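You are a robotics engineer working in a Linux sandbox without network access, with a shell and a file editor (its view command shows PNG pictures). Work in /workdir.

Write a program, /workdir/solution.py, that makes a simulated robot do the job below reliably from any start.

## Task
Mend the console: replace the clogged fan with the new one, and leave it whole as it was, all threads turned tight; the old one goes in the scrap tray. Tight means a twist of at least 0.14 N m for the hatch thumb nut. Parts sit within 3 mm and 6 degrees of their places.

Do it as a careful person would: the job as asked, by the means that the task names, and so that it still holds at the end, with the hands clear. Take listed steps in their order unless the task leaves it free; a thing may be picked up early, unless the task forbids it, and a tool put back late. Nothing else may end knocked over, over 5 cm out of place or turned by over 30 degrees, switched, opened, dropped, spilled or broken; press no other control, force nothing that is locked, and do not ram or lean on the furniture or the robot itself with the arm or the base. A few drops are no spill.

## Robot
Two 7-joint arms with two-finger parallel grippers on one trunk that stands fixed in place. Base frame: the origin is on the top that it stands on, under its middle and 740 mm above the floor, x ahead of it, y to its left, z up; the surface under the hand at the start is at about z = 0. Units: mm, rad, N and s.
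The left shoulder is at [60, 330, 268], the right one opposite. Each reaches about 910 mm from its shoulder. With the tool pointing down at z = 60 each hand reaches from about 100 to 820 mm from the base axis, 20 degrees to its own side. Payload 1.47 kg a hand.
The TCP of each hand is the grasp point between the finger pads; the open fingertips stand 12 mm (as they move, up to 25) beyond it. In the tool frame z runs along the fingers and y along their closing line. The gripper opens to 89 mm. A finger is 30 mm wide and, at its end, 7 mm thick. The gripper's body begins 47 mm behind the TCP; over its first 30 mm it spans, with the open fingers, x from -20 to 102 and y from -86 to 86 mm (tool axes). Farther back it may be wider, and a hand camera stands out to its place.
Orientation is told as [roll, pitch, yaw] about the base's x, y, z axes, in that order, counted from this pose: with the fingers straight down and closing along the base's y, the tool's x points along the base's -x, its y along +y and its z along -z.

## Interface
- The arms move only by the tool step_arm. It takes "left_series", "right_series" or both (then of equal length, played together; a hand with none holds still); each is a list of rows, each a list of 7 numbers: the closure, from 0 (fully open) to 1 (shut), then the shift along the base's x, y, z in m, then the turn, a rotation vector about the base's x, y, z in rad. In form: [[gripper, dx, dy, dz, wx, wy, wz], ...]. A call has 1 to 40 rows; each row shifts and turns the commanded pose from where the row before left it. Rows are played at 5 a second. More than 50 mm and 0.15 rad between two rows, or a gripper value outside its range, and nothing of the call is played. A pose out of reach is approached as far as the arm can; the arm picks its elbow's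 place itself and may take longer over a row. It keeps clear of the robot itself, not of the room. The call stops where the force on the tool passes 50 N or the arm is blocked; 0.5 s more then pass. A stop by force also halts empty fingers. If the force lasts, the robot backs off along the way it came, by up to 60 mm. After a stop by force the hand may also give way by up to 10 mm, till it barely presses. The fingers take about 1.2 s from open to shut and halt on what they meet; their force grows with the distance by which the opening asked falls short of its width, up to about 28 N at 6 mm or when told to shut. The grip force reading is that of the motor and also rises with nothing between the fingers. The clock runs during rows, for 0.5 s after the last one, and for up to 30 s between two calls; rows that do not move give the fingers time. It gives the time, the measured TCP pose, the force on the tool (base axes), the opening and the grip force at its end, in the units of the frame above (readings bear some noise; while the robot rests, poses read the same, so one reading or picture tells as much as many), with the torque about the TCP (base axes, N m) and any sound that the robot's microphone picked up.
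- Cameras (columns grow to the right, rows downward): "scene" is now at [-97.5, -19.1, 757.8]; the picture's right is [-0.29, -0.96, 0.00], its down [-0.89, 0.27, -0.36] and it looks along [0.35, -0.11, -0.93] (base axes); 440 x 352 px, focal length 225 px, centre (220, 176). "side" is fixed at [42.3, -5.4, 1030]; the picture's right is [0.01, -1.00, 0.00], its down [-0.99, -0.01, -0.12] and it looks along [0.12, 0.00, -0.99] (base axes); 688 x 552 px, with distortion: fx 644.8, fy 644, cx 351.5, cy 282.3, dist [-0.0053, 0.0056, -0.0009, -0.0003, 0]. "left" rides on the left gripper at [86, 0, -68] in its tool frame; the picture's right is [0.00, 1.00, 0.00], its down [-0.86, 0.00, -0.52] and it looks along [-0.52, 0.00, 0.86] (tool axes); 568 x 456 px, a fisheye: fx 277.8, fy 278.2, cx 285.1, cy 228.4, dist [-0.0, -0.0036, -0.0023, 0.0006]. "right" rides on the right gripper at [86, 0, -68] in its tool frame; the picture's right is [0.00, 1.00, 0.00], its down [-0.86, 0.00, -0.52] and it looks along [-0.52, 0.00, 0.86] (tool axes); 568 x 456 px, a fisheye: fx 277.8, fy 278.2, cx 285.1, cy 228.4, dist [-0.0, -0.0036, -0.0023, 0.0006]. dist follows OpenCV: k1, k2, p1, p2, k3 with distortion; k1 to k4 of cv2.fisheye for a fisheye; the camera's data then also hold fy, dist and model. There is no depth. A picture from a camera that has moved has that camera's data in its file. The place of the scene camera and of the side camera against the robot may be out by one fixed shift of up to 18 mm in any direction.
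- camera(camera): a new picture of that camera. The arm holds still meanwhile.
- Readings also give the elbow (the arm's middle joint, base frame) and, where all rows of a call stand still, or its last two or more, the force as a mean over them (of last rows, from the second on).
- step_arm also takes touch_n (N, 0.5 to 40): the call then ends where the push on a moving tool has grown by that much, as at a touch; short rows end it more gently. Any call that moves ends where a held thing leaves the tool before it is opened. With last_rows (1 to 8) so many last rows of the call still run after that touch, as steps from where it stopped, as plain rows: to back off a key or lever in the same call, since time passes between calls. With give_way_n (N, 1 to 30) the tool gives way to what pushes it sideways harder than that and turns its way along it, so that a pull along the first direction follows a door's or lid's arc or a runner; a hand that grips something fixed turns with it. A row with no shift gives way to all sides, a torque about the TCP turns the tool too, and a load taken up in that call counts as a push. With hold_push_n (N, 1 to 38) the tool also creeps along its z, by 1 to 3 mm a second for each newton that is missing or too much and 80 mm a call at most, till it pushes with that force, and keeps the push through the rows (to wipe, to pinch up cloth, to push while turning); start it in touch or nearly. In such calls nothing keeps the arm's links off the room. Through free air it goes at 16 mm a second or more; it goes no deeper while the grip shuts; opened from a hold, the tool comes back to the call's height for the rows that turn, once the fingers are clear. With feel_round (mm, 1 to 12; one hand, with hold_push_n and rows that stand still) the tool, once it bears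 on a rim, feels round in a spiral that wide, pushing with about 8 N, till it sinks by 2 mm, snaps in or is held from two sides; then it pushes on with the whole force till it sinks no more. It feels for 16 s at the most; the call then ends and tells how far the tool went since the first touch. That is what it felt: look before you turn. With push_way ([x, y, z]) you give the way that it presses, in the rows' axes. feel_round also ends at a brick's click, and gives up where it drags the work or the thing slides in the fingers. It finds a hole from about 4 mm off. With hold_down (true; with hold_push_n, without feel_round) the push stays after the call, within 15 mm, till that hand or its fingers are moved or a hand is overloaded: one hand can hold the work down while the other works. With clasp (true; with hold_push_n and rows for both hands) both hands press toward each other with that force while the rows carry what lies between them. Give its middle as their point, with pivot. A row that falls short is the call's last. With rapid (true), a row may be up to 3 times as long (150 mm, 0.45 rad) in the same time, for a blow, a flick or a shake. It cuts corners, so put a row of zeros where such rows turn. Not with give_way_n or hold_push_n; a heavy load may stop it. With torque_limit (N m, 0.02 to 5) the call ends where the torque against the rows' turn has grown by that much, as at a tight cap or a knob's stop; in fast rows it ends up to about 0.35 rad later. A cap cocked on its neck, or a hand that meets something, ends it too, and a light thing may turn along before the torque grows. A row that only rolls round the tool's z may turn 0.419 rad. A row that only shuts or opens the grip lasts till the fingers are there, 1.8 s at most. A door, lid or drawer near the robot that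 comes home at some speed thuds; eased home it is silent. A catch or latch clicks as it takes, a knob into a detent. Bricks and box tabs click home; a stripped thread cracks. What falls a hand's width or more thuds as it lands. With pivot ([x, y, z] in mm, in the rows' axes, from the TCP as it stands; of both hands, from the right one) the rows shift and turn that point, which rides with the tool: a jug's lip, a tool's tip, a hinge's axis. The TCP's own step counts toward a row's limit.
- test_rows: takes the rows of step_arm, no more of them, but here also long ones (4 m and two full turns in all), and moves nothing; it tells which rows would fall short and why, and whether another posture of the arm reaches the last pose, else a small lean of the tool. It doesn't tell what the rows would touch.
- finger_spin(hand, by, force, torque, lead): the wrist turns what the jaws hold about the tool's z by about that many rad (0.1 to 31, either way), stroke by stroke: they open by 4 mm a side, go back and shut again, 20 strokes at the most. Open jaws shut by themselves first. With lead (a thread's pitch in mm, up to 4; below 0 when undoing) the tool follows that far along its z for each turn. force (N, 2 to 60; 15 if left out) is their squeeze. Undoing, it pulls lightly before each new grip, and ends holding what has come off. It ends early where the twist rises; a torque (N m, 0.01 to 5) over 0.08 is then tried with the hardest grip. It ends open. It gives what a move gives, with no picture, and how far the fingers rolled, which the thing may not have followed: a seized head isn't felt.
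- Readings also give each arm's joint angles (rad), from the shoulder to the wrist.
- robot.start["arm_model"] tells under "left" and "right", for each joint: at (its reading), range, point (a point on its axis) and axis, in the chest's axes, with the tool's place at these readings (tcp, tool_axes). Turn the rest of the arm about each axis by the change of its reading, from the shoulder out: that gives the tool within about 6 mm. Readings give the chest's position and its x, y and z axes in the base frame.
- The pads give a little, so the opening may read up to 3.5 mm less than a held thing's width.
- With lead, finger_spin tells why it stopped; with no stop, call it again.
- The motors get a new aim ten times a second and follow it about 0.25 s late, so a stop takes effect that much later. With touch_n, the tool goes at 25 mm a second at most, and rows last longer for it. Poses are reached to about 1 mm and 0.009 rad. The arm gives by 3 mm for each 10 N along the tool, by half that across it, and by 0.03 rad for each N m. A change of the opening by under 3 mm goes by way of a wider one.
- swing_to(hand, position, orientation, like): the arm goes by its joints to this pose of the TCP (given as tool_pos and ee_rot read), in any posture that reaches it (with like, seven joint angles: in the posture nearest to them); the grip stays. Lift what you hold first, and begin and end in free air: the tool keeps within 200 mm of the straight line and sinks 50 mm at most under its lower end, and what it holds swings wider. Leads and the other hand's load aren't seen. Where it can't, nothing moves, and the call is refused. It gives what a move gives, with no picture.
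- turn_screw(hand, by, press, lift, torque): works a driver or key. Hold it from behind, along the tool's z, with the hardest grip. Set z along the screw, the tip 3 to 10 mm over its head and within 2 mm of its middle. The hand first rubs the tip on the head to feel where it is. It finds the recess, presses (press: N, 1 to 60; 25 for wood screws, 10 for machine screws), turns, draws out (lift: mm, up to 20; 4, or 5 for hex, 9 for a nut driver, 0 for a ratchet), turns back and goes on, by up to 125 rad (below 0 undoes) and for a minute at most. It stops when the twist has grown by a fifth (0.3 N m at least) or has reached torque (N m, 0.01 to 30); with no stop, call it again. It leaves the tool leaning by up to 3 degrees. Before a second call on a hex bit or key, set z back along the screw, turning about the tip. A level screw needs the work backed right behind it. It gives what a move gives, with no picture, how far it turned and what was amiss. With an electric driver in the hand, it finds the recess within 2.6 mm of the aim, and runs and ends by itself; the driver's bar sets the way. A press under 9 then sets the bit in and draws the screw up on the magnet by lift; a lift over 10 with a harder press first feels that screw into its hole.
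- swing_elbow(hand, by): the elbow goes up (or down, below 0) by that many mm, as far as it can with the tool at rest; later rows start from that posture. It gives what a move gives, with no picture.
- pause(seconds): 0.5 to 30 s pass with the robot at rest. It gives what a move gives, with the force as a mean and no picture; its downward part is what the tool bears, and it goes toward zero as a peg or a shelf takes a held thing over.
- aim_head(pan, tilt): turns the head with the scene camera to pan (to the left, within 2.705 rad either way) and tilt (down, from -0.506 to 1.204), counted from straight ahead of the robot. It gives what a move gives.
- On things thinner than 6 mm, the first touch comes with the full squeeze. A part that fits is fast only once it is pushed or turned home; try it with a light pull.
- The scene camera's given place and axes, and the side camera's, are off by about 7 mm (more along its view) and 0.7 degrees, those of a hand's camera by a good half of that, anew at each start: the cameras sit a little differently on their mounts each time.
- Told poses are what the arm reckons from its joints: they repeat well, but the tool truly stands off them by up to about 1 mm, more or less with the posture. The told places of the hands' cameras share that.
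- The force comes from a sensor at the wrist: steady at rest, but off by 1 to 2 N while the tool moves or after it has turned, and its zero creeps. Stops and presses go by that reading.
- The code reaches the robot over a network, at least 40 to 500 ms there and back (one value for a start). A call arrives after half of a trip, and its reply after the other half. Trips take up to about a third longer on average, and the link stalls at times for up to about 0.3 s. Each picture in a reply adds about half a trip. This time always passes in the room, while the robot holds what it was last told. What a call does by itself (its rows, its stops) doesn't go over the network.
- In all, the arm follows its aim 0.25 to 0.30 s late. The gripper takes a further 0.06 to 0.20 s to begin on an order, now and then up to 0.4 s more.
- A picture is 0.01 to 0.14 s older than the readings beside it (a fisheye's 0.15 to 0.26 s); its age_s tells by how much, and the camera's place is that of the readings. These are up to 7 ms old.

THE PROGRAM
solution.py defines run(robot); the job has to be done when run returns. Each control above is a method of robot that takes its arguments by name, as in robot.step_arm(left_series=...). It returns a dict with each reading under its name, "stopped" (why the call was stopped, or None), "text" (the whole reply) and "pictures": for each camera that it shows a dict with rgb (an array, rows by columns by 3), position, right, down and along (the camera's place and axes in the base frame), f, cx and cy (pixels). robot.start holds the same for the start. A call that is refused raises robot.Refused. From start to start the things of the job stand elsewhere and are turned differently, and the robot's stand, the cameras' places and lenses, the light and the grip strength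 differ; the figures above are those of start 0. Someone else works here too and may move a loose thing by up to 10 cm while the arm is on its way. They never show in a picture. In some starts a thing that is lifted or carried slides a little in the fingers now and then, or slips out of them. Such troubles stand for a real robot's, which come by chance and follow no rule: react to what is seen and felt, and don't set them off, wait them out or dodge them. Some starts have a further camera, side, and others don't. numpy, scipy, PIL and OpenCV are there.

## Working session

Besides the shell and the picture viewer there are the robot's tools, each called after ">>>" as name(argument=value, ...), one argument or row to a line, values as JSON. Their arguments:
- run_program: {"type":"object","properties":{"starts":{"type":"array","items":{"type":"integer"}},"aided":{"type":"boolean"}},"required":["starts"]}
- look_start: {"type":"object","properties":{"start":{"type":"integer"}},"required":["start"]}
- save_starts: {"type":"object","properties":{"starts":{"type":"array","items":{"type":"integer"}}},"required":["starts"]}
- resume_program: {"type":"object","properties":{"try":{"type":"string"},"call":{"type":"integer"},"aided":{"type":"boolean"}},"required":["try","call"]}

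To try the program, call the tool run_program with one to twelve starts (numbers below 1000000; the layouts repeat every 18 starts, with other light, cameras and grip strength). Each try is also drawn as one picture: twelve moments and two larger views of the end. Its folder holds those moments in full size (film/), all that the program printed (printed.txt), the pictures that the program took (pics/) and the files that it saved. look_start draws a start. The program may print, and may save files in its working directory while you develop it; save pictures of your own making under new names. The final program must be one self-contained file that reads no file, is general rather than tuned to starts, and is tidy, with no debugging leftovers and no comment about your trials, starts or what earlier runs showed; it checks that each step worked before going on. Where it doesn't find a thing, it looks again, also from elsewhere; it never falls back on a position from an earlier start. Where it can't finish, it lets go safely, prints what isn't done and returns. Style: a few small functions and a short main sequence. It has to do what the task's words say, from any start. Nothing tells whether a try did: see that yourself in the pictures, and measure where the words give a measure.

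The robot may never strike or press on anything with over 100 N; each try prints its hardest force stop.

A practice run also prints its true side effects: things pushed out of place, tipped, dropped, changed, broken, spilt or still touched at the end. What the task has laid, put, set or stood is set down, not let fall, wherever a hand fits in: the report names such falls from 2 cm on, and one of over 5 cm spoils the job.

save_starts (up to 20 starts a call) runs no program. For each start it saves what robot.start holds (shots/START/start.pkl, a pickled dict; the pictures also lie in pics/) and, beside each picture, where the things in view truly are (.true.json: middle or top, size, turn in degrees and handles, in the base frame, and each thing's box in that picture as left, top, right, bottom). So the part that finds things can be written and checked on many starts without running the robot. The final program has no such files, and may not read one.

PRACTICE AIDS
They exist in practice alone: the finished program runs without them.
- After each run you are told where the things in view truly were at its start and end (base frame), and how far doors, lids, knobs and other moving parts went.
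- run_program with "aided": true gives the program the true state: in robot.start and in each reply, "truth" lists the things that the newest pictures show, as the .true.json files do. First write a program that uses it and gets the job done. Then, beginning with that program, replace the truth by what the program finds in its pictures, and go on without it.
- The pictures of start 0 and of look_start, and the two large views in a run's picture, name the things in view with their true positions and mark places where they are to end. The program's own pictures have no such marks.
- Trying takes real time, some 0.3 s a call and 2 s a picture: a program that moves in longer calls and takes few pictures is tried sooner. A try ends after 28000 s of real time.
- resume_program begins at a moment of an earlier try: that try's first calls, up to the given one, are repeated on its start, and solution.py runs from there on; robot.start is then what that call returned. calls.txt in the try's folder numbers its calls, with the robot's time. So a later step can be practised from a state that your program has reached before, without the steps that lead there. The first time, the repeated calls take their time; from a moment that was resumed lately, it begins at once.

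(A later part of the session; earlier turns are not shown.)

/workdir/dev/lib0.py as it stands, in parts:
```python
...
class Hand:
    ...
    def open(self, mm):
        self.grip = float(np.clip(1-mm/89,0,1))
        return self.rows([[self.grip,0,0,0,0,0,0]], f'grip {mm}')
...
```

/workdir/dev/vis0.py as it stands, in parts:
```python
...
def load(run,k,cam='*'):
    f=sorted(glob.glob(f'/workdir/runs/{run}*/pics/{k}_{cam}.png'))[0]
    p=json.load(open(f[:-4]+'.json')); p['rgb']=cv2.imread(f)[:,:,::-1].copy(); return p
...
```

View /workdir/pics/g.png

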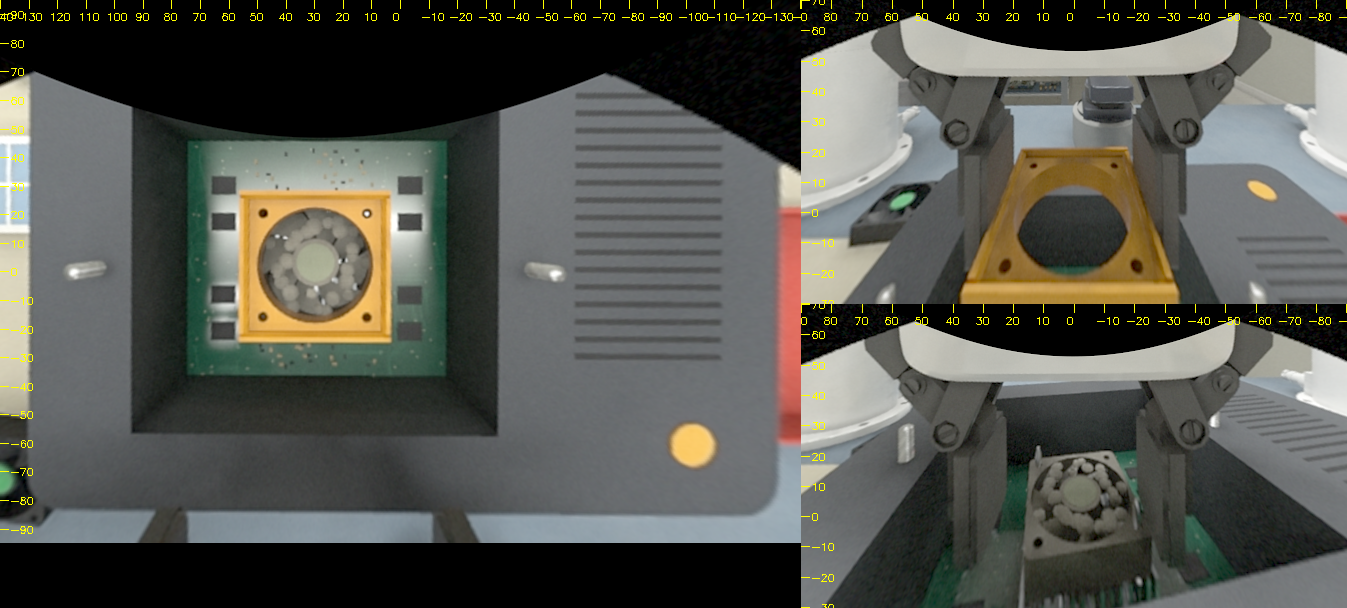

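```bash
cd /workdir; ls; ls dev runs; cat dev/lib0.py; cat dev/mk.sh
```

```text
dev
pics
runs
shots
solution.py
start0
dev:
e1.py
e2.py
e3.py
e4.py
e5.py
e6.py
e7.py
e8.py
fix0.npy
grid.py
lib0.py
mk.sh
model.json
model.py
t1.py
vis0.py

runs:
002_start0
003_start0
004_start0
005_start0
006_start0
007_start0
008_start0
009_start0
010_start0
011_start0
011_start1
011_start2
import numpy as np, json, time
from scipy.spatial.transform import Rotation as Rot

_log=open('log.txt','w')
def print(*a):
    _log.write('%.0f '%(time.time()%10000)+' '.join(str(x) for x in a)+'\n'); _log.flush()
def brief(r, hand):
    keys=[('t','time_s')]+[(a,hand+k) for a,k in (('p','_tool_pos'),('r','_ee_rot'),('F','_contact_force'),('T','_ft_torque'),('w','_width'),('g','_grasp_force'),('q','_joint angles'),('e','_elbow'))]
    s=' '.join(f"{a}={r.get(k)}".replace(', ',',') for a,k in keys)
    extra=[l for l in r['text'].split('\n') if not l.startswith(('time_s','left_','right_','chest','head pan','left joints','right joints'))]
    return s+' | '+' / '.join(extra)

class Hand:
    def __init__(self, robot, side):
        self.robot, self.side = robot, side
        self.r = robot.start
        self.grip = 0.0
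    @property
    def pos(self): return np.array(self.r[self.side+'_tool_pos'])
    @property
    def rot(self): return Rot.from_euler('xyz', self.r[self.side+'_ee_rot'])
    def rows(self, rows, tag='', **kw):
        self.r = self.robot.step_arm(**{self.side+'_series': [[float(v) for v in r] for r in rows]}, **kw)
        print(tag, brief(self.r, self.side))
        return self.r
    def go(self, pos, rpy=(0,0,0), step=30, rstep=0.12, **kw):
        d = np.array(pos,float)-self.pos; w = (Rot.from_euler('xyz', rpy)*self.rot.inv()).as_rotvec()
        n = int(max(1, np.ceil(np.linalg.norm(d)/step), np.ceil(np.linalg.norm(w)/rstep)))
        return self.rows([[self.grip, *(d/n/1000), *(w/n)]]*n, f'go {np.round(pos,1)} {np.round(rpy,3)}', **kw)
    def by(self, d, n=1, w=(0,0,0), **kw):
        return self.rows([[self.grip, *(np.array(d)/n/1000), *(np.array(w)/n)]]*n, f'by {d}', **kw)
    def open(self, mm):
        self.grip = float(np.clip(1-mm/89,0,1))
        return self.rows([[self.grip,0,0,0,0,0,0]], f'grip {mm}')
    def call(self, name, **kw):
        self.r = getattr(self.robot,name)(**kw)
        print(name, kw, brief(self.r, self.side))
        return self.r
    def pic(self, cam=None):
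        r = self.robot.camera(camera=cam or self.side)
        print('pic')
        for t in r.get('truth',[]):
            if t['name'] not in ('console leaflet','beige kit board','insulating tape','mug','scrap tray','game console'):
                print('     ',t['name'],t['centre'],t['size'],t['yaw'],t['tilt'],t['foot_top_z'])
        return r

from scipy.optimize import least_squares
def fk(model, q):
    R=np.eye(3); t=np.zeros(3)
    for at,p,a,v in zip(model['at'],model['point'],model['axis'],q):
        Rj=Rot.from_rotvec(np.array(a)/np.linalg.norm(a)*(v-at)).as_matrix(); p=np.array(p)
        t=t+R@(p-Rj@p); R=R@Rj
    return R@np.array(model['tcp'])+t+[0,0,268], R@np.array(model['tool_axes']).T
DOWN=np.diag([-1.,1,-1])
def ik(model, pos, rpy, q7hint=None):
    Rt=Rot.from_euler('xyz',rpy).as_matrix()@DOWN
    sh=np.array(model['point'][0]); sg=model['axis'][0][2]
    q1=sg*np.arctan2(pos[1]-sh[1],pos[0]-sh[0])
    best=None
    for q7 in (-2,0,2):
        def f(q):
            p,R=fk(model,q)
            return np.r_[(p-pos)/100,Rot.from_matrix(R@Rt.T).as_rotvec(),0.05*q[2]]
        lo,hi=np.array(model['range']).T
        s=least_squares(f,[q1,-0.3,0,2.2,0,1.2,q7],bounds=(lo,hi))
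        if best is None or s.cost<best.cost: best=s
    return best.x,best.cost
def swing(H,pos,rpy):
    q,c=ik(MODEL[H.side],np.array(pos,float),rpy)
    return H.call('swing_to',hand=H.side,position=[float(v) for v in pos],orientation=[float(v) for v in rpy],like=[round(float(v),3) for v in q])
#!/bin/bash
cat "$@" > /workdir/solution.py
```

```bash
cd /workdir; cat dev/vis0.py; cat dev/model.py; cat dev/grid.py; cat solution.py | tail -80
```

```text
import numpy as np, cv2, json, glob
from scipy.spatial.transform import Rotation as Rot
from scipy.optimize import least_squares
def load(run,k,cam='*'):
    f=sorted(glob.glob(f'/workdir/runs/{run}*/pics/{k}_{cam}.png'))[0]
    p=json.load(open(f[:-4]+'.json')); p['rgb']=cv2.imread(f)[:,:,::-1].copy(); return p
class View:
    def __init__(s,p,fix=np.zeros(6)):
        s.p=p; s.rgb=p['rgb'].astype(np.float32); s.set(fix)
    def set(s,fix):
        p=s.p; R=Rot.from_matrix(np.array([p['right'],p['down'],p['along']]).T).as_matrix()
        s.pos=np.array(p['position'])+R@fix[:3]; s.R=R@Rot.from_rotvec(fix[3:]).as_matrix()
    def project(s,P):
        c=(P-s.pos)@s.R; p=s.p
        r=np.hypot(c[...,0],c[...,1])+1e-9; th=np.arctan2(r,c[...,2]); k=p['dist']; t2=th*th
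        d=th*(1+t2*(k[0]+t2*(k[1]+t2*(k[2]+t2*k[3]))))/r
        return np.stack([p['f']*d*c[...,0]+p['cx'],p['fy']*d*c[...,1]+p['cy']],-1)
    def sample(s,P,img=None):
        uv=s.project(P).astype(np.float32)
        return cv2.remap(s.rgb if img is None else img,uv[...,0],uv[...,1],cv2.INTER_CUBIC)
    def top(s,c,half,res):
        xs=np.arange(half[0],-half[0]-1e-6,-res); ys=np.arange(half[1],-half[1]-1e-6,-res)
        X,Y=np.meshgrid(xs,ys,indexing='ij')
        return s.sample(np.stack([X+c[0],Y+c[1],0*X+c[2]],-1))
def ruler(im,half,res,step=10,gamma=1):
    im=(255*(np.clip(im,0,255)/255)**gamma).astype(np.uint8)[:,:,::-1].copy()
    for v in range(-int(half[0]//step)*step,int(half[0])+1,step):
        r=int(round((half[0]-v)/res)); cv2.line(im,(0,r),(8,r),(0,255,255)); cv2.putText(im,str(v),(10,r+4),0,0.35,(0,255,255))
    for v in range(-int(half[1]//step)*step,int(half[1])+1,step):
        c=int(round((half[1]-v)/res)); cv2.line(im,(c,0),(c,8),(0,255,255)); cv2.putText(im,str(v),(c-8,20),0,0.35,(0,255,255))
    return im

LUM=np.array([1,1,1])/3
def line(a,b,z,towards,colour,step=3.0,trim=1.0):
    a,b=np.array(a,float),np.array(b,float); L=np.linalg.norm(b-a); t=(b-a)/L
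    s=np.linspace(trim,L-trim,max(1,int(round((L-2*trim)/step))+1))
    n=np.array([-t[1],t[0]]); n*=np.sign(n@towards)
    return np.array([[*(a+k*t),z,*t,0,*n,0,*colour] for k in s])
def rect(c,h,z,colour,step=3.0,trim=1.0):
    x,y=c; a,b=h
    return np.vstack([line((x+s*a,y-b),(x+s*a,y+b),z,(s,0),colour,step,trim) for s in (1,-1)]+[line((x-a,y+s*b),(x+a,y+s*b),z,(0,s),colour,step,trim) for s in (1,-1)])
def ring(c,r,z,colour,n=24):
    a=np.arange(n)*2*np.pi/n
    return np.array([[c[0]+r*np.cos(k),c[1]+r*np.sin(k),z,-np.sin(k),np.cos(k),0,np.cos(k),np.sin(k),0,*colour] for k in a])
def place(pose,P): return Rot.from_rotvec(pose[3:]).apply(P)+pose[:3]
def hits(view,pose,E,reach):
    uv=view.project(place(pose,E[:,:3])); t=view.project(place(pose,E[:,:3]+.2*E[:,3:6]))-uv; o=view.project(place(pose,E[:,:3]+.2*E[:,6:9]))-uv
    t/=np.linalg.norm(t,axis=1)[:,None]; n=t[:,::-1]*[1,-1]; k=(n*o).sum(1); n*=np.sign(k)[:,None]
    r=np.maximum(np.abs(k)/.2*reach,1.2); s=np.arange(-np.ceil(r.max())-1.5,np.ceil(r.max())+1.6,.5)
    prof=0
    for d in (-1,0,1):
        q=(uv[:,None]+s[None,:,None]*n[:,None]+d*t[:,None]).astype(np.float32)
        prof=prof+cv2.remap(view.rgb,q[...,0],q[...,1],cv2.INTER_CUBIC)/3
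    g=(prof[:,4:]+prof[:,3:-1]-prof[:,1:-3]-prof[:,:-4])/3; s=s[2:-2]
    w=E[:,None,9:12]
    g=np.where(np.abs(w).sum(2)>0,(g*w).sum(2),np.linalg.norm(g,axis=2)/1.7)
    peak=(g[:,1:-1]>=g[:,:-2])&(g[:,1:-1]>g[:,2:])&(np.abs(s[1:-1])<=r[:,None])
    i=np.argmax(g[:,1:-1]*peak,1); j=np.arange(len(E))
    a,b,c=g[j,i],g[j,i+1],g[j,i+2]
    off=s[i+1]+.25*(a-c)/np.minimum(a-2*b+c,-1e-6)
    h,wd=view.rgb.shape[:2]
    ok=peak[j,i]&(b>2.5)&(uv[:,0]>5)&(uv[:,0]<wd-5)&(uv[:,1]>5)&(uv[:,1]<h-5)
    return uv+off[:,None]*n,n,ok,b,np.abs(k)/.2
def fit(view,pose,E,reaches,sigma=None):
    p0=pose.copy(); sg=np.array([1e3]*6) if sigma is None else np.array(sigma)
    for r in reaches:
        h,n,ok,b,k=hits(view,pose,E,r); sc=max(.3,r*np.median(k)/4)
        f=lambda p: np.r_[((view.project(place(p,E[ok,:3]))-h[ok])*n[ok]).sum(1)]
        pose=least_squares(lambda p:np.r_[f(p),np.repeat((p-p0)/sg*.1,100)],pose,loss='cauchy',f_scale=sc,x_scale=[1,1,1,.01,.01,.01]).x
    e=f(pose)
    return pose,(h,n,ok),np.mean(np.abs(e)<.7)*ok.mean(),np.median(np.abs(e))
OUT=rect((0,0),(66,88),3,-LUM,4,3)
SLOTS=np.vstack([rect((s*38,y),(16,1),3,LUM,7,1) for s in (1,-1) for y in np.arange(-50,51,5)])
HATCH=np.vstack([OUT,SLOTS])
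MODEL={'left': {'at': [1.41791, -0.87197, -0.7278, 2.10155, -0.5428, 1.7387, -2.34433], 'range': [[-3.05433, 3.05433], [-2.02458, 2.05949], [-3.05433, 3.05433], [-0.05236, 3.15905], [-3.05433, 3.05433], [-1.65806, 3.10669], [-3.05433, 3.05433]], 'point': [[60.0, 330.0, 0.0], [60.0, 330.0, 0.0], [25.9, 551.7, 188.5], [64.2, 532.1, 218.5], [321.1, 326.5, 341.3], [321.1, 326.5, 341.3], [374.2, 272.1, 244.3]], 'axis': [[0.0, 0.0, -1.0], [0.9883, 0.1522, 0.0], [0.1165, -0.7566, -0.6434], [0.6728, 0.5367, -0.5093], [-0.6891, 0.7051, -0.1673], [0.7152, 0.6989, 0.0], [-0.0001, 0.0001, 1.0]], 'slides': [False, False, False, False, False, False, False], 'tcp': [374.2, 272.1, 94.5], 'tool_axes': [[-1.0, -0.0004, -0.0001], [-0.0004, 1.0, -0.0001], [0.0001, -0.0001, -1.0]]}, 'right': {'at': [0.74351, -0.23108, -0.07034, 1.95407, -0.01571, 1.4186, -2.4644], 'range': [[-3.05433, 3.05433], [-2.02458, 2.05949], [-3.05433, 3.05433], [-0.05236, 3.15905], [-3.05433, 3.05433], [-1.65806, 3.10669], [-3.05433, 3.05433]], 'point': [[60.0, -330.0, 0.0], [60.0, -330.0, 0.0], [10.6, -375.4, 285.3], [50.6, -343.6, 297.2], [324.4, -125.0, 321.7], [324.4, -125.0, 321.7], [383.5, -77.4, 224.7]], 'axis': [[0.0, 0.0, 1.0], [-0.6769, 0.7361, 0.0], [-0.1685, -0.155, 0.9734], [-0.6248, 0.7806, 0.0161], [0.7701, 0.6195, -0.1521], [-0.6268, 0.7792, 0.0006], [-0.0007, 0.0001, -1.0]], 'slides': [False, False, False, False, False, False, False], 'tcp': [383.4, -77.4, 74.9], 'tool_axes': [[-1.0, -0.0003, 0.0007], [-0.0003, 1.0, 0.0001], [-0.0007, 0.0001, -1.0]]}}
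import cv2,sys,numpy as np,glob
# usage: grid.py run cols scale id id ...
run=sorted(glob.glob(f'/workdir/runs/{sys.argv[1]}*'))[-1]; cols=int(sys.argv[2]); s=float(sys.argv[3])
fs=[]
for k in sys.argv[4:]:
    fs+=sorted(glob.glob(f'{run}/pics/{k}*.png'))
ims=[]
for f in fs:
    im=cv2.imread(f); 
    if im.shape[:2]!=(456,568):
        c=np.zeros((456,568,3),np.uint8); k=min(456/im.shape[0],568/im.shape[1]); im=cv2.resize(im,None,fx=k,fy=k,interpolation=cv2.INTER_AREA)[:456,:568]; c[:im.shape[0],:im.shape[1]]=im; im=c
    im=cv2.resize(im,None,fx=s,fy=s,interpolation=cv2.INTER_CUBIC if s>1 else cv2.INTER_AREA)
    cv2.putText(im,f.split('/')[-1][:-4],(4,16),0,0.55,(0,255,255),1); ims.append(im)
while len(ims)%cols: ims.append(np.zeros_like(ims[0]))
cv2.imwrite('/workdir/pics/g.png',np.vstack([np.hstack(ims[i:i+cols]) for i in range(0,len(ims),cols)]))
    def rows(self, rows, tag='', **kw):
        self.r = self.robot.step_arm(**{self.side+'_series': [[float(v) for v in r] for r in rows]}, **kw)
        print(tag, brief(self.r, self.side))
        return self.r
    def go(self, pos, rpy=(0,0,0), step=30, rstep=0.12, **kw):
        d = np.array(pos,float)-self.pos; w = (Rot.from_euler('xyz', rpy)*self.rot.inv()).as_rotvec()
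        n = int(max(1, np.ceil(np.linalg.norm(d)/step), np.ceil(np.linalg.norm(w)/rstep)))
        return self.rows([[self.grip, *(d/n/1000), *(w/n)]]*n, f'go {np.round(pos,1)} {np.round(rpy,3)}', **kw)
    def by(self, d, n=1, w=(0,0,0), **kw):
        return self.rows([[self.grip, *(np.array(d)/n/1000), *(np.array(w)/n)]]*n, f'by {d}', **kw)
    def open(self, mm):
        self.grip = float(np.clip(1-mm/89,0,1))
        return self.rows([[self.grip,0,0,0,0,0,0]], f'grip {mm}')
    def call(self, name, **kw):
        self.r = getattr(self.robot,name)(**kw)
        print(name, kw, brief(self.r, self.side))
        return self.r
    def pic(self, cam=None):
        r = self.robot.camera(camera=cam or self.side)
        print('pic')
        for t in r.get('truth',[]):
            if t['name'] not in ('console leaflet','beige kit board','insulating tape','mug','scrap tray','game console'):
                print('     ',t['name'],t['centre'],t['size'],t['yaw'],t['tilt'],t['foot_top_z'])
        return r

from scipy.optimize import least_squares
def fk(model, q):
    R=np.eye(3); t=np.zeros(3)
    for at,p,a,v in zip(model['at'],model['point'],model['axis'],q):
        Rj=Rot.from_rotvec(np.array(a)/np.linalg.norm(a)*(v-at)).as_matrix(); p=np.array(p)
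        t=t+R@(p-Rj@p); R=R@Rj
    return R@np.array(model['tcp'])+t+[0,0,268], R@np.array(model['tool_axes']).T
DOWN=np.diag([-1.,1,-1])
def ik(model, pos, rpy, q7hint=None):
    Rt=Rot.from_euler('xyz',rpy).as_matrix()@DOWN
    sh=np.array(model['point'][0]); sg=model['axis'][0][2]
    q1=sg*np.arctan2(pos[1]-sh[1],pos[0]-sh[0])
    best=None
    for q7 in (-2,0,2):
        def f(q):
            p,R=fk(model,q)
            return np.r_[(p-pos)/100,Rot.from_matrix(R@Rt.T).as_rotvec(),0.05*q[2]]
        lo,hi=np.array(model['range']).T
        s=least_squares(f,[q1,-0.3,0,2.2,0,1.2,q7],bounds=(lo,hi))
        if best is None or s.cost<best.cost: best=s
    return best.x,best.cost
def swing(H,pos,rpy):
    q,c=ik(MODEL[H.side],np.array(pos,float),rpy)
    return H.call('swing_to',hand=H.side,position=[float(v) for v in pos],orientation=[float(v) for v in rpy],like=[round(float(v),3) for v in q])
MODEL={'left': {'at': [1.41791, -0.87197, -0.7278, 2.10155, -0.5428, 1.7387, -2.34433], 'range': [[-3.05433, 3.05433], [-2.02458, 2.05949], [-3.05433, 3.05433], [-0.05236, 3.15905], [-3.05433, 3.05433], [-1.65806, 3.10669], [-3.05433, 3.05433]], 'point': [[60.0, 330.0, 0.0], [60.0, 330.0, 0.0], [25.9, 551.7, 188.5], [64.2, 532.1, 218.5], [321.1, 326.5, 341.3], [321.1, 326.5, 341.3], [374.2, 272.1, 244.3]], 'axis': [[0.0, 0.0, -1.0], [0.9883, 0.1522, 0.0], [0.1165, -0.7566, -0.6434], [0.6728, 0.5367, -0.5093], [-0.6891, 0.7051, -0.1673], [0.7152, 0.6989, 0.0], [-0.0001, 0.0001, 1.0]], 'slides': [False, False, False, False, False, False, False], 'tcp': [374.2, 272.1, 94.5], 'tool_axes': [[-1.0, -0.0004, -0.0001], [-0.0004, 1.0, -0.0001], [0.0001, -0.0001, -1.0]]}, 'right': {'at': [0.74351, -0.23108, -0.07034, 1.95407, -0.01571, 1.4186, -2.4644], 'range': [[-3.05433, 3.05433], [-2.02458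, 2.05949], [-3.05433, 3.05433], [-0.05236, 3.15905], [-3.05433, 3.05433], [-1.65806, 3.10669], [-3.05433, 3.05433]], 'point': [[60.0, -330.0, 0.0], [60.0, -330.0, 0.0], [10.6, -375.4, 285.3], [50.6, -343.6, 297.2], [324.4, -125.0, 321.7], [324.4, -125.0, 321.7], [383.5, -77.4, 224.7]], 'axis': [[0.0, 0.0, 1.0], [-0.6769, 0.7361, 0.0], [-0.1685, -0.155, 0.9734], [-0.6248, 0.7806, 0.0161], [0.7701, 0.6195, -0.1521], [-0.6268, 0.7792, 0.0006], [-0.0007, 0.0001, -1.0]], 'slides': [False, False, False, False, False, False, False], 'tcp': [383.4, -77.4, 74.9], 'tool_axes': [[-1.0, -0.0003, 0.0007], [-0.0003, 1.0, 0.0001], [-0.0007, 0.0001, -1.0]]}}

FANS=[(123,210,-8),(182,248,160),(215,225,-34),(65,197,-161),(199,243,-121),(182,228,-177),(191,273,124),(210,262,-3),(147,224,177),(305,318,70),(356,287,179)]
def code(t):
    if 'every row' in t: return 'ok   '
    c='arm' if 'other arm' in t else 'bod' if "robot's body" in t else 'rch'
    return c+('+ ' if 'another posture' in t else '  ')
def run(robot):
    L=Hand(robot,'left'); R=Hand(robot,'right')
    k={374.0:0,309.0:1,375.4:2}[robot.start['left_tool_pos'][0]]
    if k<2:
        p,y=(([60,700,260],3.14),([-110,660,260],3.14))[k]
        L.go([330,560,340],[0,0,0.7]); swing(L,p,[0,0,y]); R.r=L.r
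        swing(R,[220,100,200],[0,0,-1.57]); H=R; y0=-1.57; ys=(-4.5,0.3)
        L.pic('side'); L.pic()
    else:
        R.go([380,-450,340],[0,0,-0.5]); L.r=R.r
        swing(L,[300,200,200],[0,0,2.3]); H=L; y0=2.3; ys=(-0.5,5.3)
    for x,y,a in FANS:
        out=[]
        for j in range(-8,8):
            yaw=np.radians(a)+j*np.pi/2
            if not ys[0]<yaw<ys[1]: continue
            res=[]
            for tilt in ((0,) if k<2 else (0,0.35,-0.35)):
                d=(np.array([x,y,30])-H.pos)/1000
                ax=np.array([-np.sin(yaw),np.cos(yaw),0])*tilt
                t=robot.test_rows(**{H.side+'_series':[[0.3,0,0,0,0,0,yaw-y0],[0.3,d[0],d[1],-0.06,*ax],[0.3,0,0,d[2]+0.06,0,0,0]]})['text']
                res.append(code(t))
            out.append(f'{np.degrees(yaw):5.0f}:'+''.join(res))
        print((x,y),' '.join(out))
```

```bash
cd /workdir; python3 dev/grid.py 010 3 0.9 163 173 181 185 195 203 207 229 255; ls runs/010_start0/pics | tr '\n' ' '
```

```text
156_left.json 156_left.png 163_left.json 163_left.png 165_left.json 165_left.png 169_left.json 169_left.png 173_left.json 173_left.png 181_left.json 181_left.png 185_left.json 185_left.png 187_left.json 187_left.png 191_left.json 191_left.png 195_left.json 195_left.png 203_left.json 203_left.png 207_left.json 207_left.png 209_left.json 209_left.png 213_left.json 213_left.png 218_left.json 218_left.png 225_left.json 225_left.png 229_left.json 229_left.png 231_left.json 231_left.png 233_left.json 233_left.png 235_left.json 235_left.png 237_left.json 237_left.png 255_right.json 255_right.png 256_scene.json 256_scene.png 257_side.json 257_side.png 
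```

View /workdir/pics/g.png

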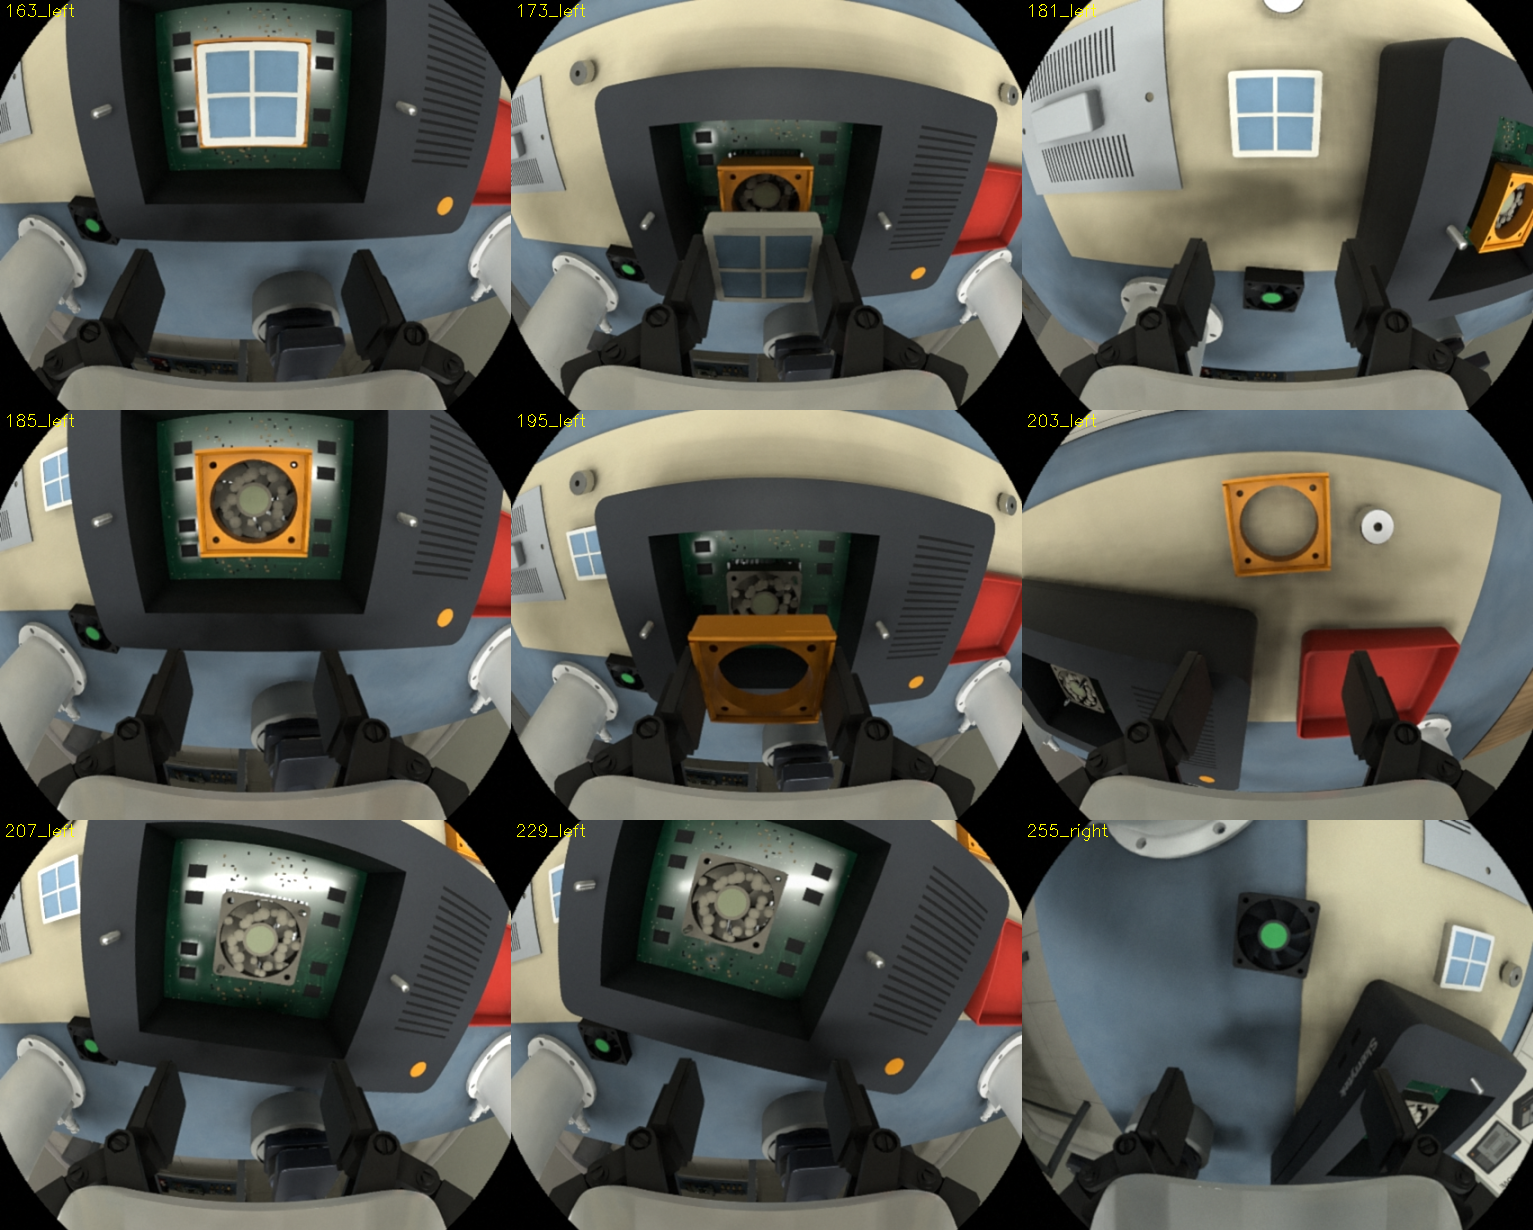

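View /workdir/start0/pics/000_side.png

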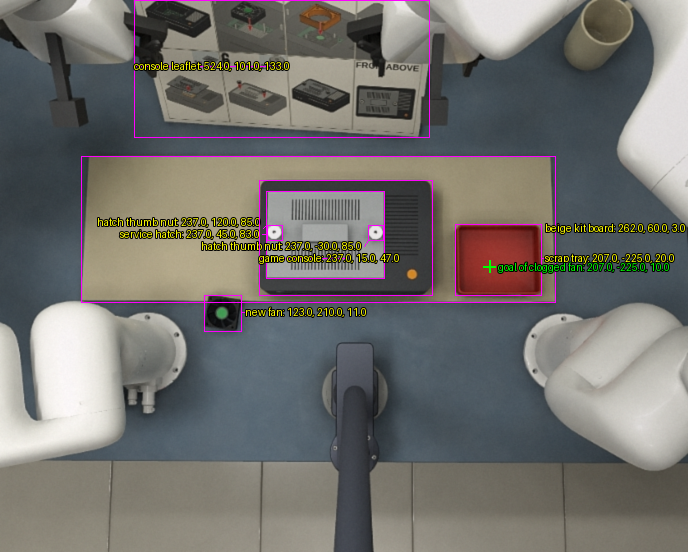

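```bash
cd /workdir; cat > dev/a_arm.py <<'EOF'
import numpy as np, cv2
from numpy.linalg import inv, norm
from scipy.optimize import least_squares
from scipy.spatial.transform import Rotation

TRAVEL_Z = 135.0
FULL_OPENING = 89.0

class Trouble(Exception):
    pass

def frame(position=(0, 0, 0), turn=(0, 0, 0)):
    pose = np.eye(4)
    pose[:3, :3], pose[:3, 3] = Rotation.from_rotvec(turn).as_matrix(), position
    return pose
def spin(angle): return frame(turn=(0, 0, angle))
def raised(pose, height): return frame((0, 0, height)) @ pose
def at_height(pose, z): return raised(pose, z - pose[2, 3])
def turn_of(pose): return Rotation.from_matrix(pose[:3, :3]).as_rotvec()
def yaw_of(pose): return np.arctan2(pose[1, 0] - pose[0, 1], pose[0, 0] + pose[1, 1])
def wrap(angle, period=2 * np.pi): return (angle + period / 2) % period - period / 2

class Hand:
    def __init__(self, robot, side):
        self.robot, self.side, self.reply, self.closure = robot, side, robot.start, 0.0
        arm = robot.start["arm_model"][side]
        self.shoulder, self.sense = np.array(arm["point"][0][:2]), -arm["axis"][0][2]

    def read(self, name):
        return np.array(self.reply[f"{self.side}_{name}"])

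    @property
    def pose(self):
        return frame(self.read("tool_pos"), Rotation.from_euler("xyz", self.read("ee_rot")).as_rotvec())

    def bearing(self, pose):
        x, y = pose[:2, 3] - self.shoulder
        return np.arctan2(y, x)

    def roll(self, pose):
        return wrap(yaw_of(pose) - np.pi - self.bearing(pose))

    def rows_through(self, goals, step):
        rows, last, roll = [], self.pose, self.sense * self.read("joint angles")[6]
        for goal in goals:
            expected = wrap(self.roll(goal) - self.roll(last)) if False else self.roll(goal) - roll
            swing = wrap(self.bearing(goal) - self.bearing(last))
            yaw = wrap(yaw_of(goal) - yaw_of(last))
            if abs(yaw) > 0.3 or abs(swing) > 0.3:
                yaw = expected + swing + wrap(yaw - expected - swing)
            roll += yaw - swing
            lean, shift = turn_of(inv(spin(yaw) @ last) @ goal), goal[:3, 3] - last[:3, 3]
            count = int(np.ceil(max(norm(shift) / step, (abs(yaw) + norm(lean)) / 0.145, 1)))
            path = [spin(yaw * t) @ last @ frame(turn=lean * t) for t in np.linspace(0, 1, count + 1)]
            rows += [[self.closure, *(shift / count / 1000), *turn_of(b @ inv(a))] for a, b in zip(path, path[1:])]
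            last = goal
        return rows

    def play(self, rows, **options):
        for first in range(0, len(rows), 40):
            series = {f"{self.side}_series": np.array(rows[first:first + 40], float).tolist()}
            self.reply = self.robot.step_arm(**series, **options)
            if self.reply["stopped"]:
                return False
        return True

    def still(self, count):
        return [[self.closure, 0, 0, 0, 0, 0, 0]] * count

    def move(self, *goals, step=40.0, rest=0, **options):
        return self.play(self.rows_through(goals, step) + self.still(rest), **options)

    def travel(self, goal):
        z = max(TRAVEL_Z, goal[2, 3])
        here = self.pose
        way = [at_height(here, z)] if here[2, 3] < z - 5 else []
        way += [at_height(goal, z)] + ([goal] if goal[2, 3] < z else [])
        return self.move(*way, rest=2)

    def settle(self, goal):
        for _ in range(3):
            self.move(goal, rest=2)
            if norm(self.pose[:3, 3] - goal[:3, 3]) < 0.25: break

    def set_opening(self, width):
        self.closure = float(np.clip(1 - width / FULL_OPENING, 0, 1))
        self.play(self.still(1))

    def command(self, name, **arguments):
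        self.reply = getattr(self.robot, name)(hand=self.side, **arguments)
        return self.reply["text"]
EOF
cat > dev/logwrap.py <<'EOF'


# ---- dev only ----
import time as _time, traceback as _tb, builtins as _bi
_log = open('log.txt', 'w')
def log(*a):
    _log.write(' '.join(str(x) for x in a) + '\n'); _log.flush()
def print(*a):
    log('PRINT', *a); _bi.print(*a)
def _brief(r, hand):
    keys = [('t', 'time_s')] + [(a, hand + k) for a, k in (('p', '_tool_pos'), ('r', '_ee_rot'), ('F', '_contact_force'), ('T', '_ft_torque'), ('w', '_width'))]
    s = ' '.join(f"{a}={r.get(k)}".replace(', ', ',') for a, k in keys)
    q = r.get(hand + '_joint angles')
    if q: s += f' q3={q[2]:.1f} q7={q[6]:.1f}'
    extra = [l for l in r['text'].split('\n') if l and not l.startswith(('time_s', 'left_', 'right_', 'chest', 'head pan', 'left joints', 'right joints'))]
    return s + (' | ' + ' / '.join(extra) if extra else '')
class _Proxy:
    def __init__(s, robot): s._r = robot; s.start = robot.start; s.Refused = robot.Refused; s.n = 0; s.last = robot.start
    def __getattr__(s, name):
        def call(**kw):
            s.n += 1
            r = getattr(s._r, name)(**kw)
            hand = 'right' if 'right_series' in kw or kw.get('hand') == 'right' else 'left'
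            opts = {k: v for k, v in kw.items() if not k.endswith('_series') and k != 'hand'}
            if name == 'camera':
                log(f'#{s.n} PIC')
                import json
                with open('meta.jsonl', 'a') as f:
                    f.write(json.dumps({'n': s.n, 'state': {k: v for k, v in s.last.items() if k.startswith('left_')}, 'truth': r.get('truth'), 'tag': getattr(s, 'tag', '')}) + '\n')
            elif name == 'test_rows':
                log(f'#{s.n} test', r['text'][:150].replace('\n', ' '))
            else:
                s.last = r
                rows = kw.get(hand + '_series')
                d = f"{len(rows)}r c{rows[-1][0]:.2f} d={np.round(np.sum(rows, 0)[1:4] * 1000, 1).tolist()}".replace(', ', ',') if rows else name
                log(f'#{s.n}', hand[0], d, opts or '', _brief(r, hand))
            return r
        return call
_run = run
def run(robot):
    try:
        _run(_Proxy(robot))
    except Exception:
        log(_tb.format_exc()); raise
EOF
cat > dev/a_job1.py <<'EOF'

# name: width, TCP height over base, base z when seated
PARTS={'nut':(22,26.5,77),'hatch':(28,29.5,74),'filter':(50,28.1,61),'duct':(57.2,23.6,49),'fan':(50,24.6,34)}
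def truth(r,name): return [t for t in r['truth'] if t['name']==name]
def pic(h,tag):
    h.robot.tag=tag
    r=h.robot.camera(camera='left'); log('   pic',tag)
    for t in r.get('truth',[]):
        if t['name'] not in ('console leaflet','beige kit board','insulating tape','mug','scrap tray'):
            k=(t['name'],tuple(t['centre']),t['yaw'],t['tilt'])
            if k not in SEEN: SEEN.add(k); log('      ',*k)
    return r
SEEN=set()
def pick(h,kind,g,tag,lift=True):
    w=PARTS[kind][0]
    h.closure=1-(w+12)/89
    h.travel(raised(g,60)); h.settle(raised(g,60)); pic(h,'hover '+tag)
    h.move(raised(g,25)); h.move(g,step=5,touch_n=5); h.settle(g)
    h.set_opening(0); h.play(h.still(2)); pic(h,'gripped '+tag)
    seat=h.pose
    if lift: h.move(raised(seat,4),step=1); h.move(raised(seat,28),step=6,rest=2); pic(h,'lifted '+tag)
    return seat
def put(h,kind,g,tag):
    h.travel(raised(g,15)); pic(h,'before put '+tag)
    h.move(raised(g,-3),step=2,touch_n=4)
    h.set_opening(PARTS[kind][0]+12)
    h.move(raised(h.pose,60),rest=2); pic(h,'put '+tag)
def run(robot):
    L,R=Hand(robot,'left'),Hand(robot,'right')
    R.move(frame((270,-540,300),(0,0,-2.0))); L.reply=R.reply
    W=np.array(truth(robot.start,'service hatch')[0]['centre'][:2],float)
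    for y in (200,0,-200):
        L.travel(frame((315,y,300),(0,0,np.pi)))
        if y==200: L.command('swing_elbow',by=200); L.play(L.still(2))
        pic(L,'survey')
    def G(kind,dx,dy,yaw,base=None):
        return frame((W[0]+dx,W[1]+dy,(PARTS[kind][2] if base is None else base)+PARTS[kind][1]),(0,0,yaw))
    for yaw in (0.6,2.1,3.6):
        L.travel(frame((W[0],W[1],170),(0,0,yaw))); L.play(L.still(2)); pic(L,'calib')
    L.move(frame((W[0]+40,W[1]+40,170),(0,0,np.pi)),rest=4); pic(L,'calib')
    for s,park in ((1,(118,135)),(-1,(118,-195))):
        g=G('nut',0,75*s,0); g=g@spin(np.pi+L.bearing(g))
        pick(L,'nut',g,'nut',lift=False)
        for _ in range(3):
            t=L.command('finger_spin',by=-31,lead=-1,force=15)
            if 'come off' in t: break
        L.move(raised(L.pose,15),step=5,rest=2); pic(L,'lifted nut')
        L.command('swing_elbow',by=200)
        put(L,'nut',G('nut',*park,np.pi/2,6),'nut')
    pick(L,'hatch',G('hatch',0,0,np.pi/2),'hatch'); put(L,'hatch',G('hatch',70,295,np.pi/2,6),'hatch')
    pick(L,'filter',G('filter',0,0,np.pi),'filter'); put(L,'filter',G('filter',85,-325,np.pi/2,6),'filter')
    pick(L,'duct',G('duct',0,0,np.pi),'duct'); put(L,'duct',G('duct',85,-250,np.pi/2,6),'duct')
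    s=pick(L,'fan',G('fan',0,0,np.pi),'old fan')
    L.move(raised(s,70),rest=2); pic(L,'high old fan')
EOF
bash dev/mk.sh dev/a_arm.py dev/a_job1.py dev/logwrap.py
python3 - <<'EOF'
import json,glob
for s in range(18):
    f=sorted(glob.glob(f'/workdir/shots/{s}/pics/*.true.json'))
    T={}
    for g in f:
        j=json.load(open(g)); j=j if isinstance(j,list) else j.get('things',j)
        for t in j: T[t['name']]=t
    W=T['service hatch']['centre']
    o=lambda n:(T[n]['centre'][0]-W[0],T[n]['centre'][1]-W[1],T[n]['centre'][2],T[n].get('yaw'),T[n].get('tilt')) if n in T else None
    print(s,W[:2],'fan',o('new fan'),'leaflet',o('console leaflet'),T.get('console leaflet',{}).get('size'))
EOF
```

```text
0 [237.0, 45.0] fan (-114.0, 165.0, 11.0, -8.0, 7) leaflet (287.0, 56.0, 133.0, -94.0, 0) [420.0, 193.0, 265.0]
1 [287.0, 95.0] fan (-105.0, 153.0, 12.0, 160.0, 8) leaflet (284.0, 95.0, 133.0, -92.0, 0) [420.0, 193.0, 265.0]
2 [287.0, -5.0] fan (-72.0, 230.0, 14.0, -34.0, 0) leaflet (283.0, -8.0, 133.0, -87.0, 0) [420.0, 193.0, 265.0]
3 [237.0, 45.0] fan (-172.0, 152.0, 8.0, -161.0, 0) leaflet (300.0, -38.0, 133.0, -95.0, 0) [420.0, 193.0, 265.0]
4 [287.0, 45.0] fan (-65.0, 147.0, 14.0, -61.0, 0) leaflet (296.0, 85.0, 133.0, -93.0, 0) [420.0, 193.0, 265.0]
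5 [287.0, -5.0] fan (-28.0, 251.0, 14.0, -171.0, 0) leaflet (268.0, -38.0, 133.0, -87.0, 0) [420.0, 193.0, 265.0]
6 [287.0, 145.0] fan (69.0, 142.0, 14.0, 179.0, 0) leaflet (288.0, -41.0, 133.0, -88.0, 0) [420.0, 193.0, 265.0]
7 [287.0, -5.0] fan (-88.0, 248.0, 14.0, -121.0, 0) leaflet (290.0, 136.0, 133.0, -81.0, 0) [420.0, 193.0, 265.0]
8 [287.0, 45.0] fan (-13.0, 182.0, 14.0, -45.0, 0) leaflet (335.0, 53.0, 133.0, -92.0, 0) [420.0, 193.0, 265.0]
9 [287.0, -5.0] fan (-105.0, 233.0, 12.0, -177.0, 10) leaflet (292.0, 32.0, 133.0, -81.0, 0) [420.0, 193.0, 265.0]
10 [237.0, 45.0] fan (25.0, 194.0, 14.0, -97.0, 0) leaflet (300.0, 37.0, 133.0, -98.0, 0) [420.0, 193.0, 265.0]
11 [237.0, 45.0] fan (-46.0, 228.0, 14.0, 124.0, 0) leaflet (300.0, 10.0, 133.0, -94.0, 0) [420.0, 193.0, 265.0]
12 [287.0, 95.0] fan (18.0, 223.0, 14.0, 70.0, 0) leaflet (310.0, 23.0, 133.0, -90.0, 0) [420.0, 193.0, 265.0]
13 [287.0, -5.0] fan (-17.0, 223.0, 14.0, -13.0, 0) leaflet (278.0, 92.0, 133.0, -96.0, 0) [420.0, 193.0, 265.0]
14 [237.0, 45.0] fan (-27.0, 217.0, 14.0, -3.0, 0) leaflet (272.0, -9.0, 133.0, -90.0, 0) [420.0, 193.0, 265.0]
15 [237.0, 45.0] fan (-90.0, 179.0, 14.0, 177.0, 0) leaflet (303.0, 124.0, 133.0, -97.0, 0) [420.0, 193.0, 265.0]
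16 [237.0, 45.0] fan (45.0, 150.0, 14.0, -112.0, 0) leaflet (304.0, -13.0, 133.0, -98.0, 0) [420.0, 193.0, 265.0]
17 [237.0, 45.0] fan (15.0, 144.0, 14.0, 17.0, 0) leaflet (296.0, 102.0, 133.0, -98.0, 0) [420.0, 193.0, 265.0]
```

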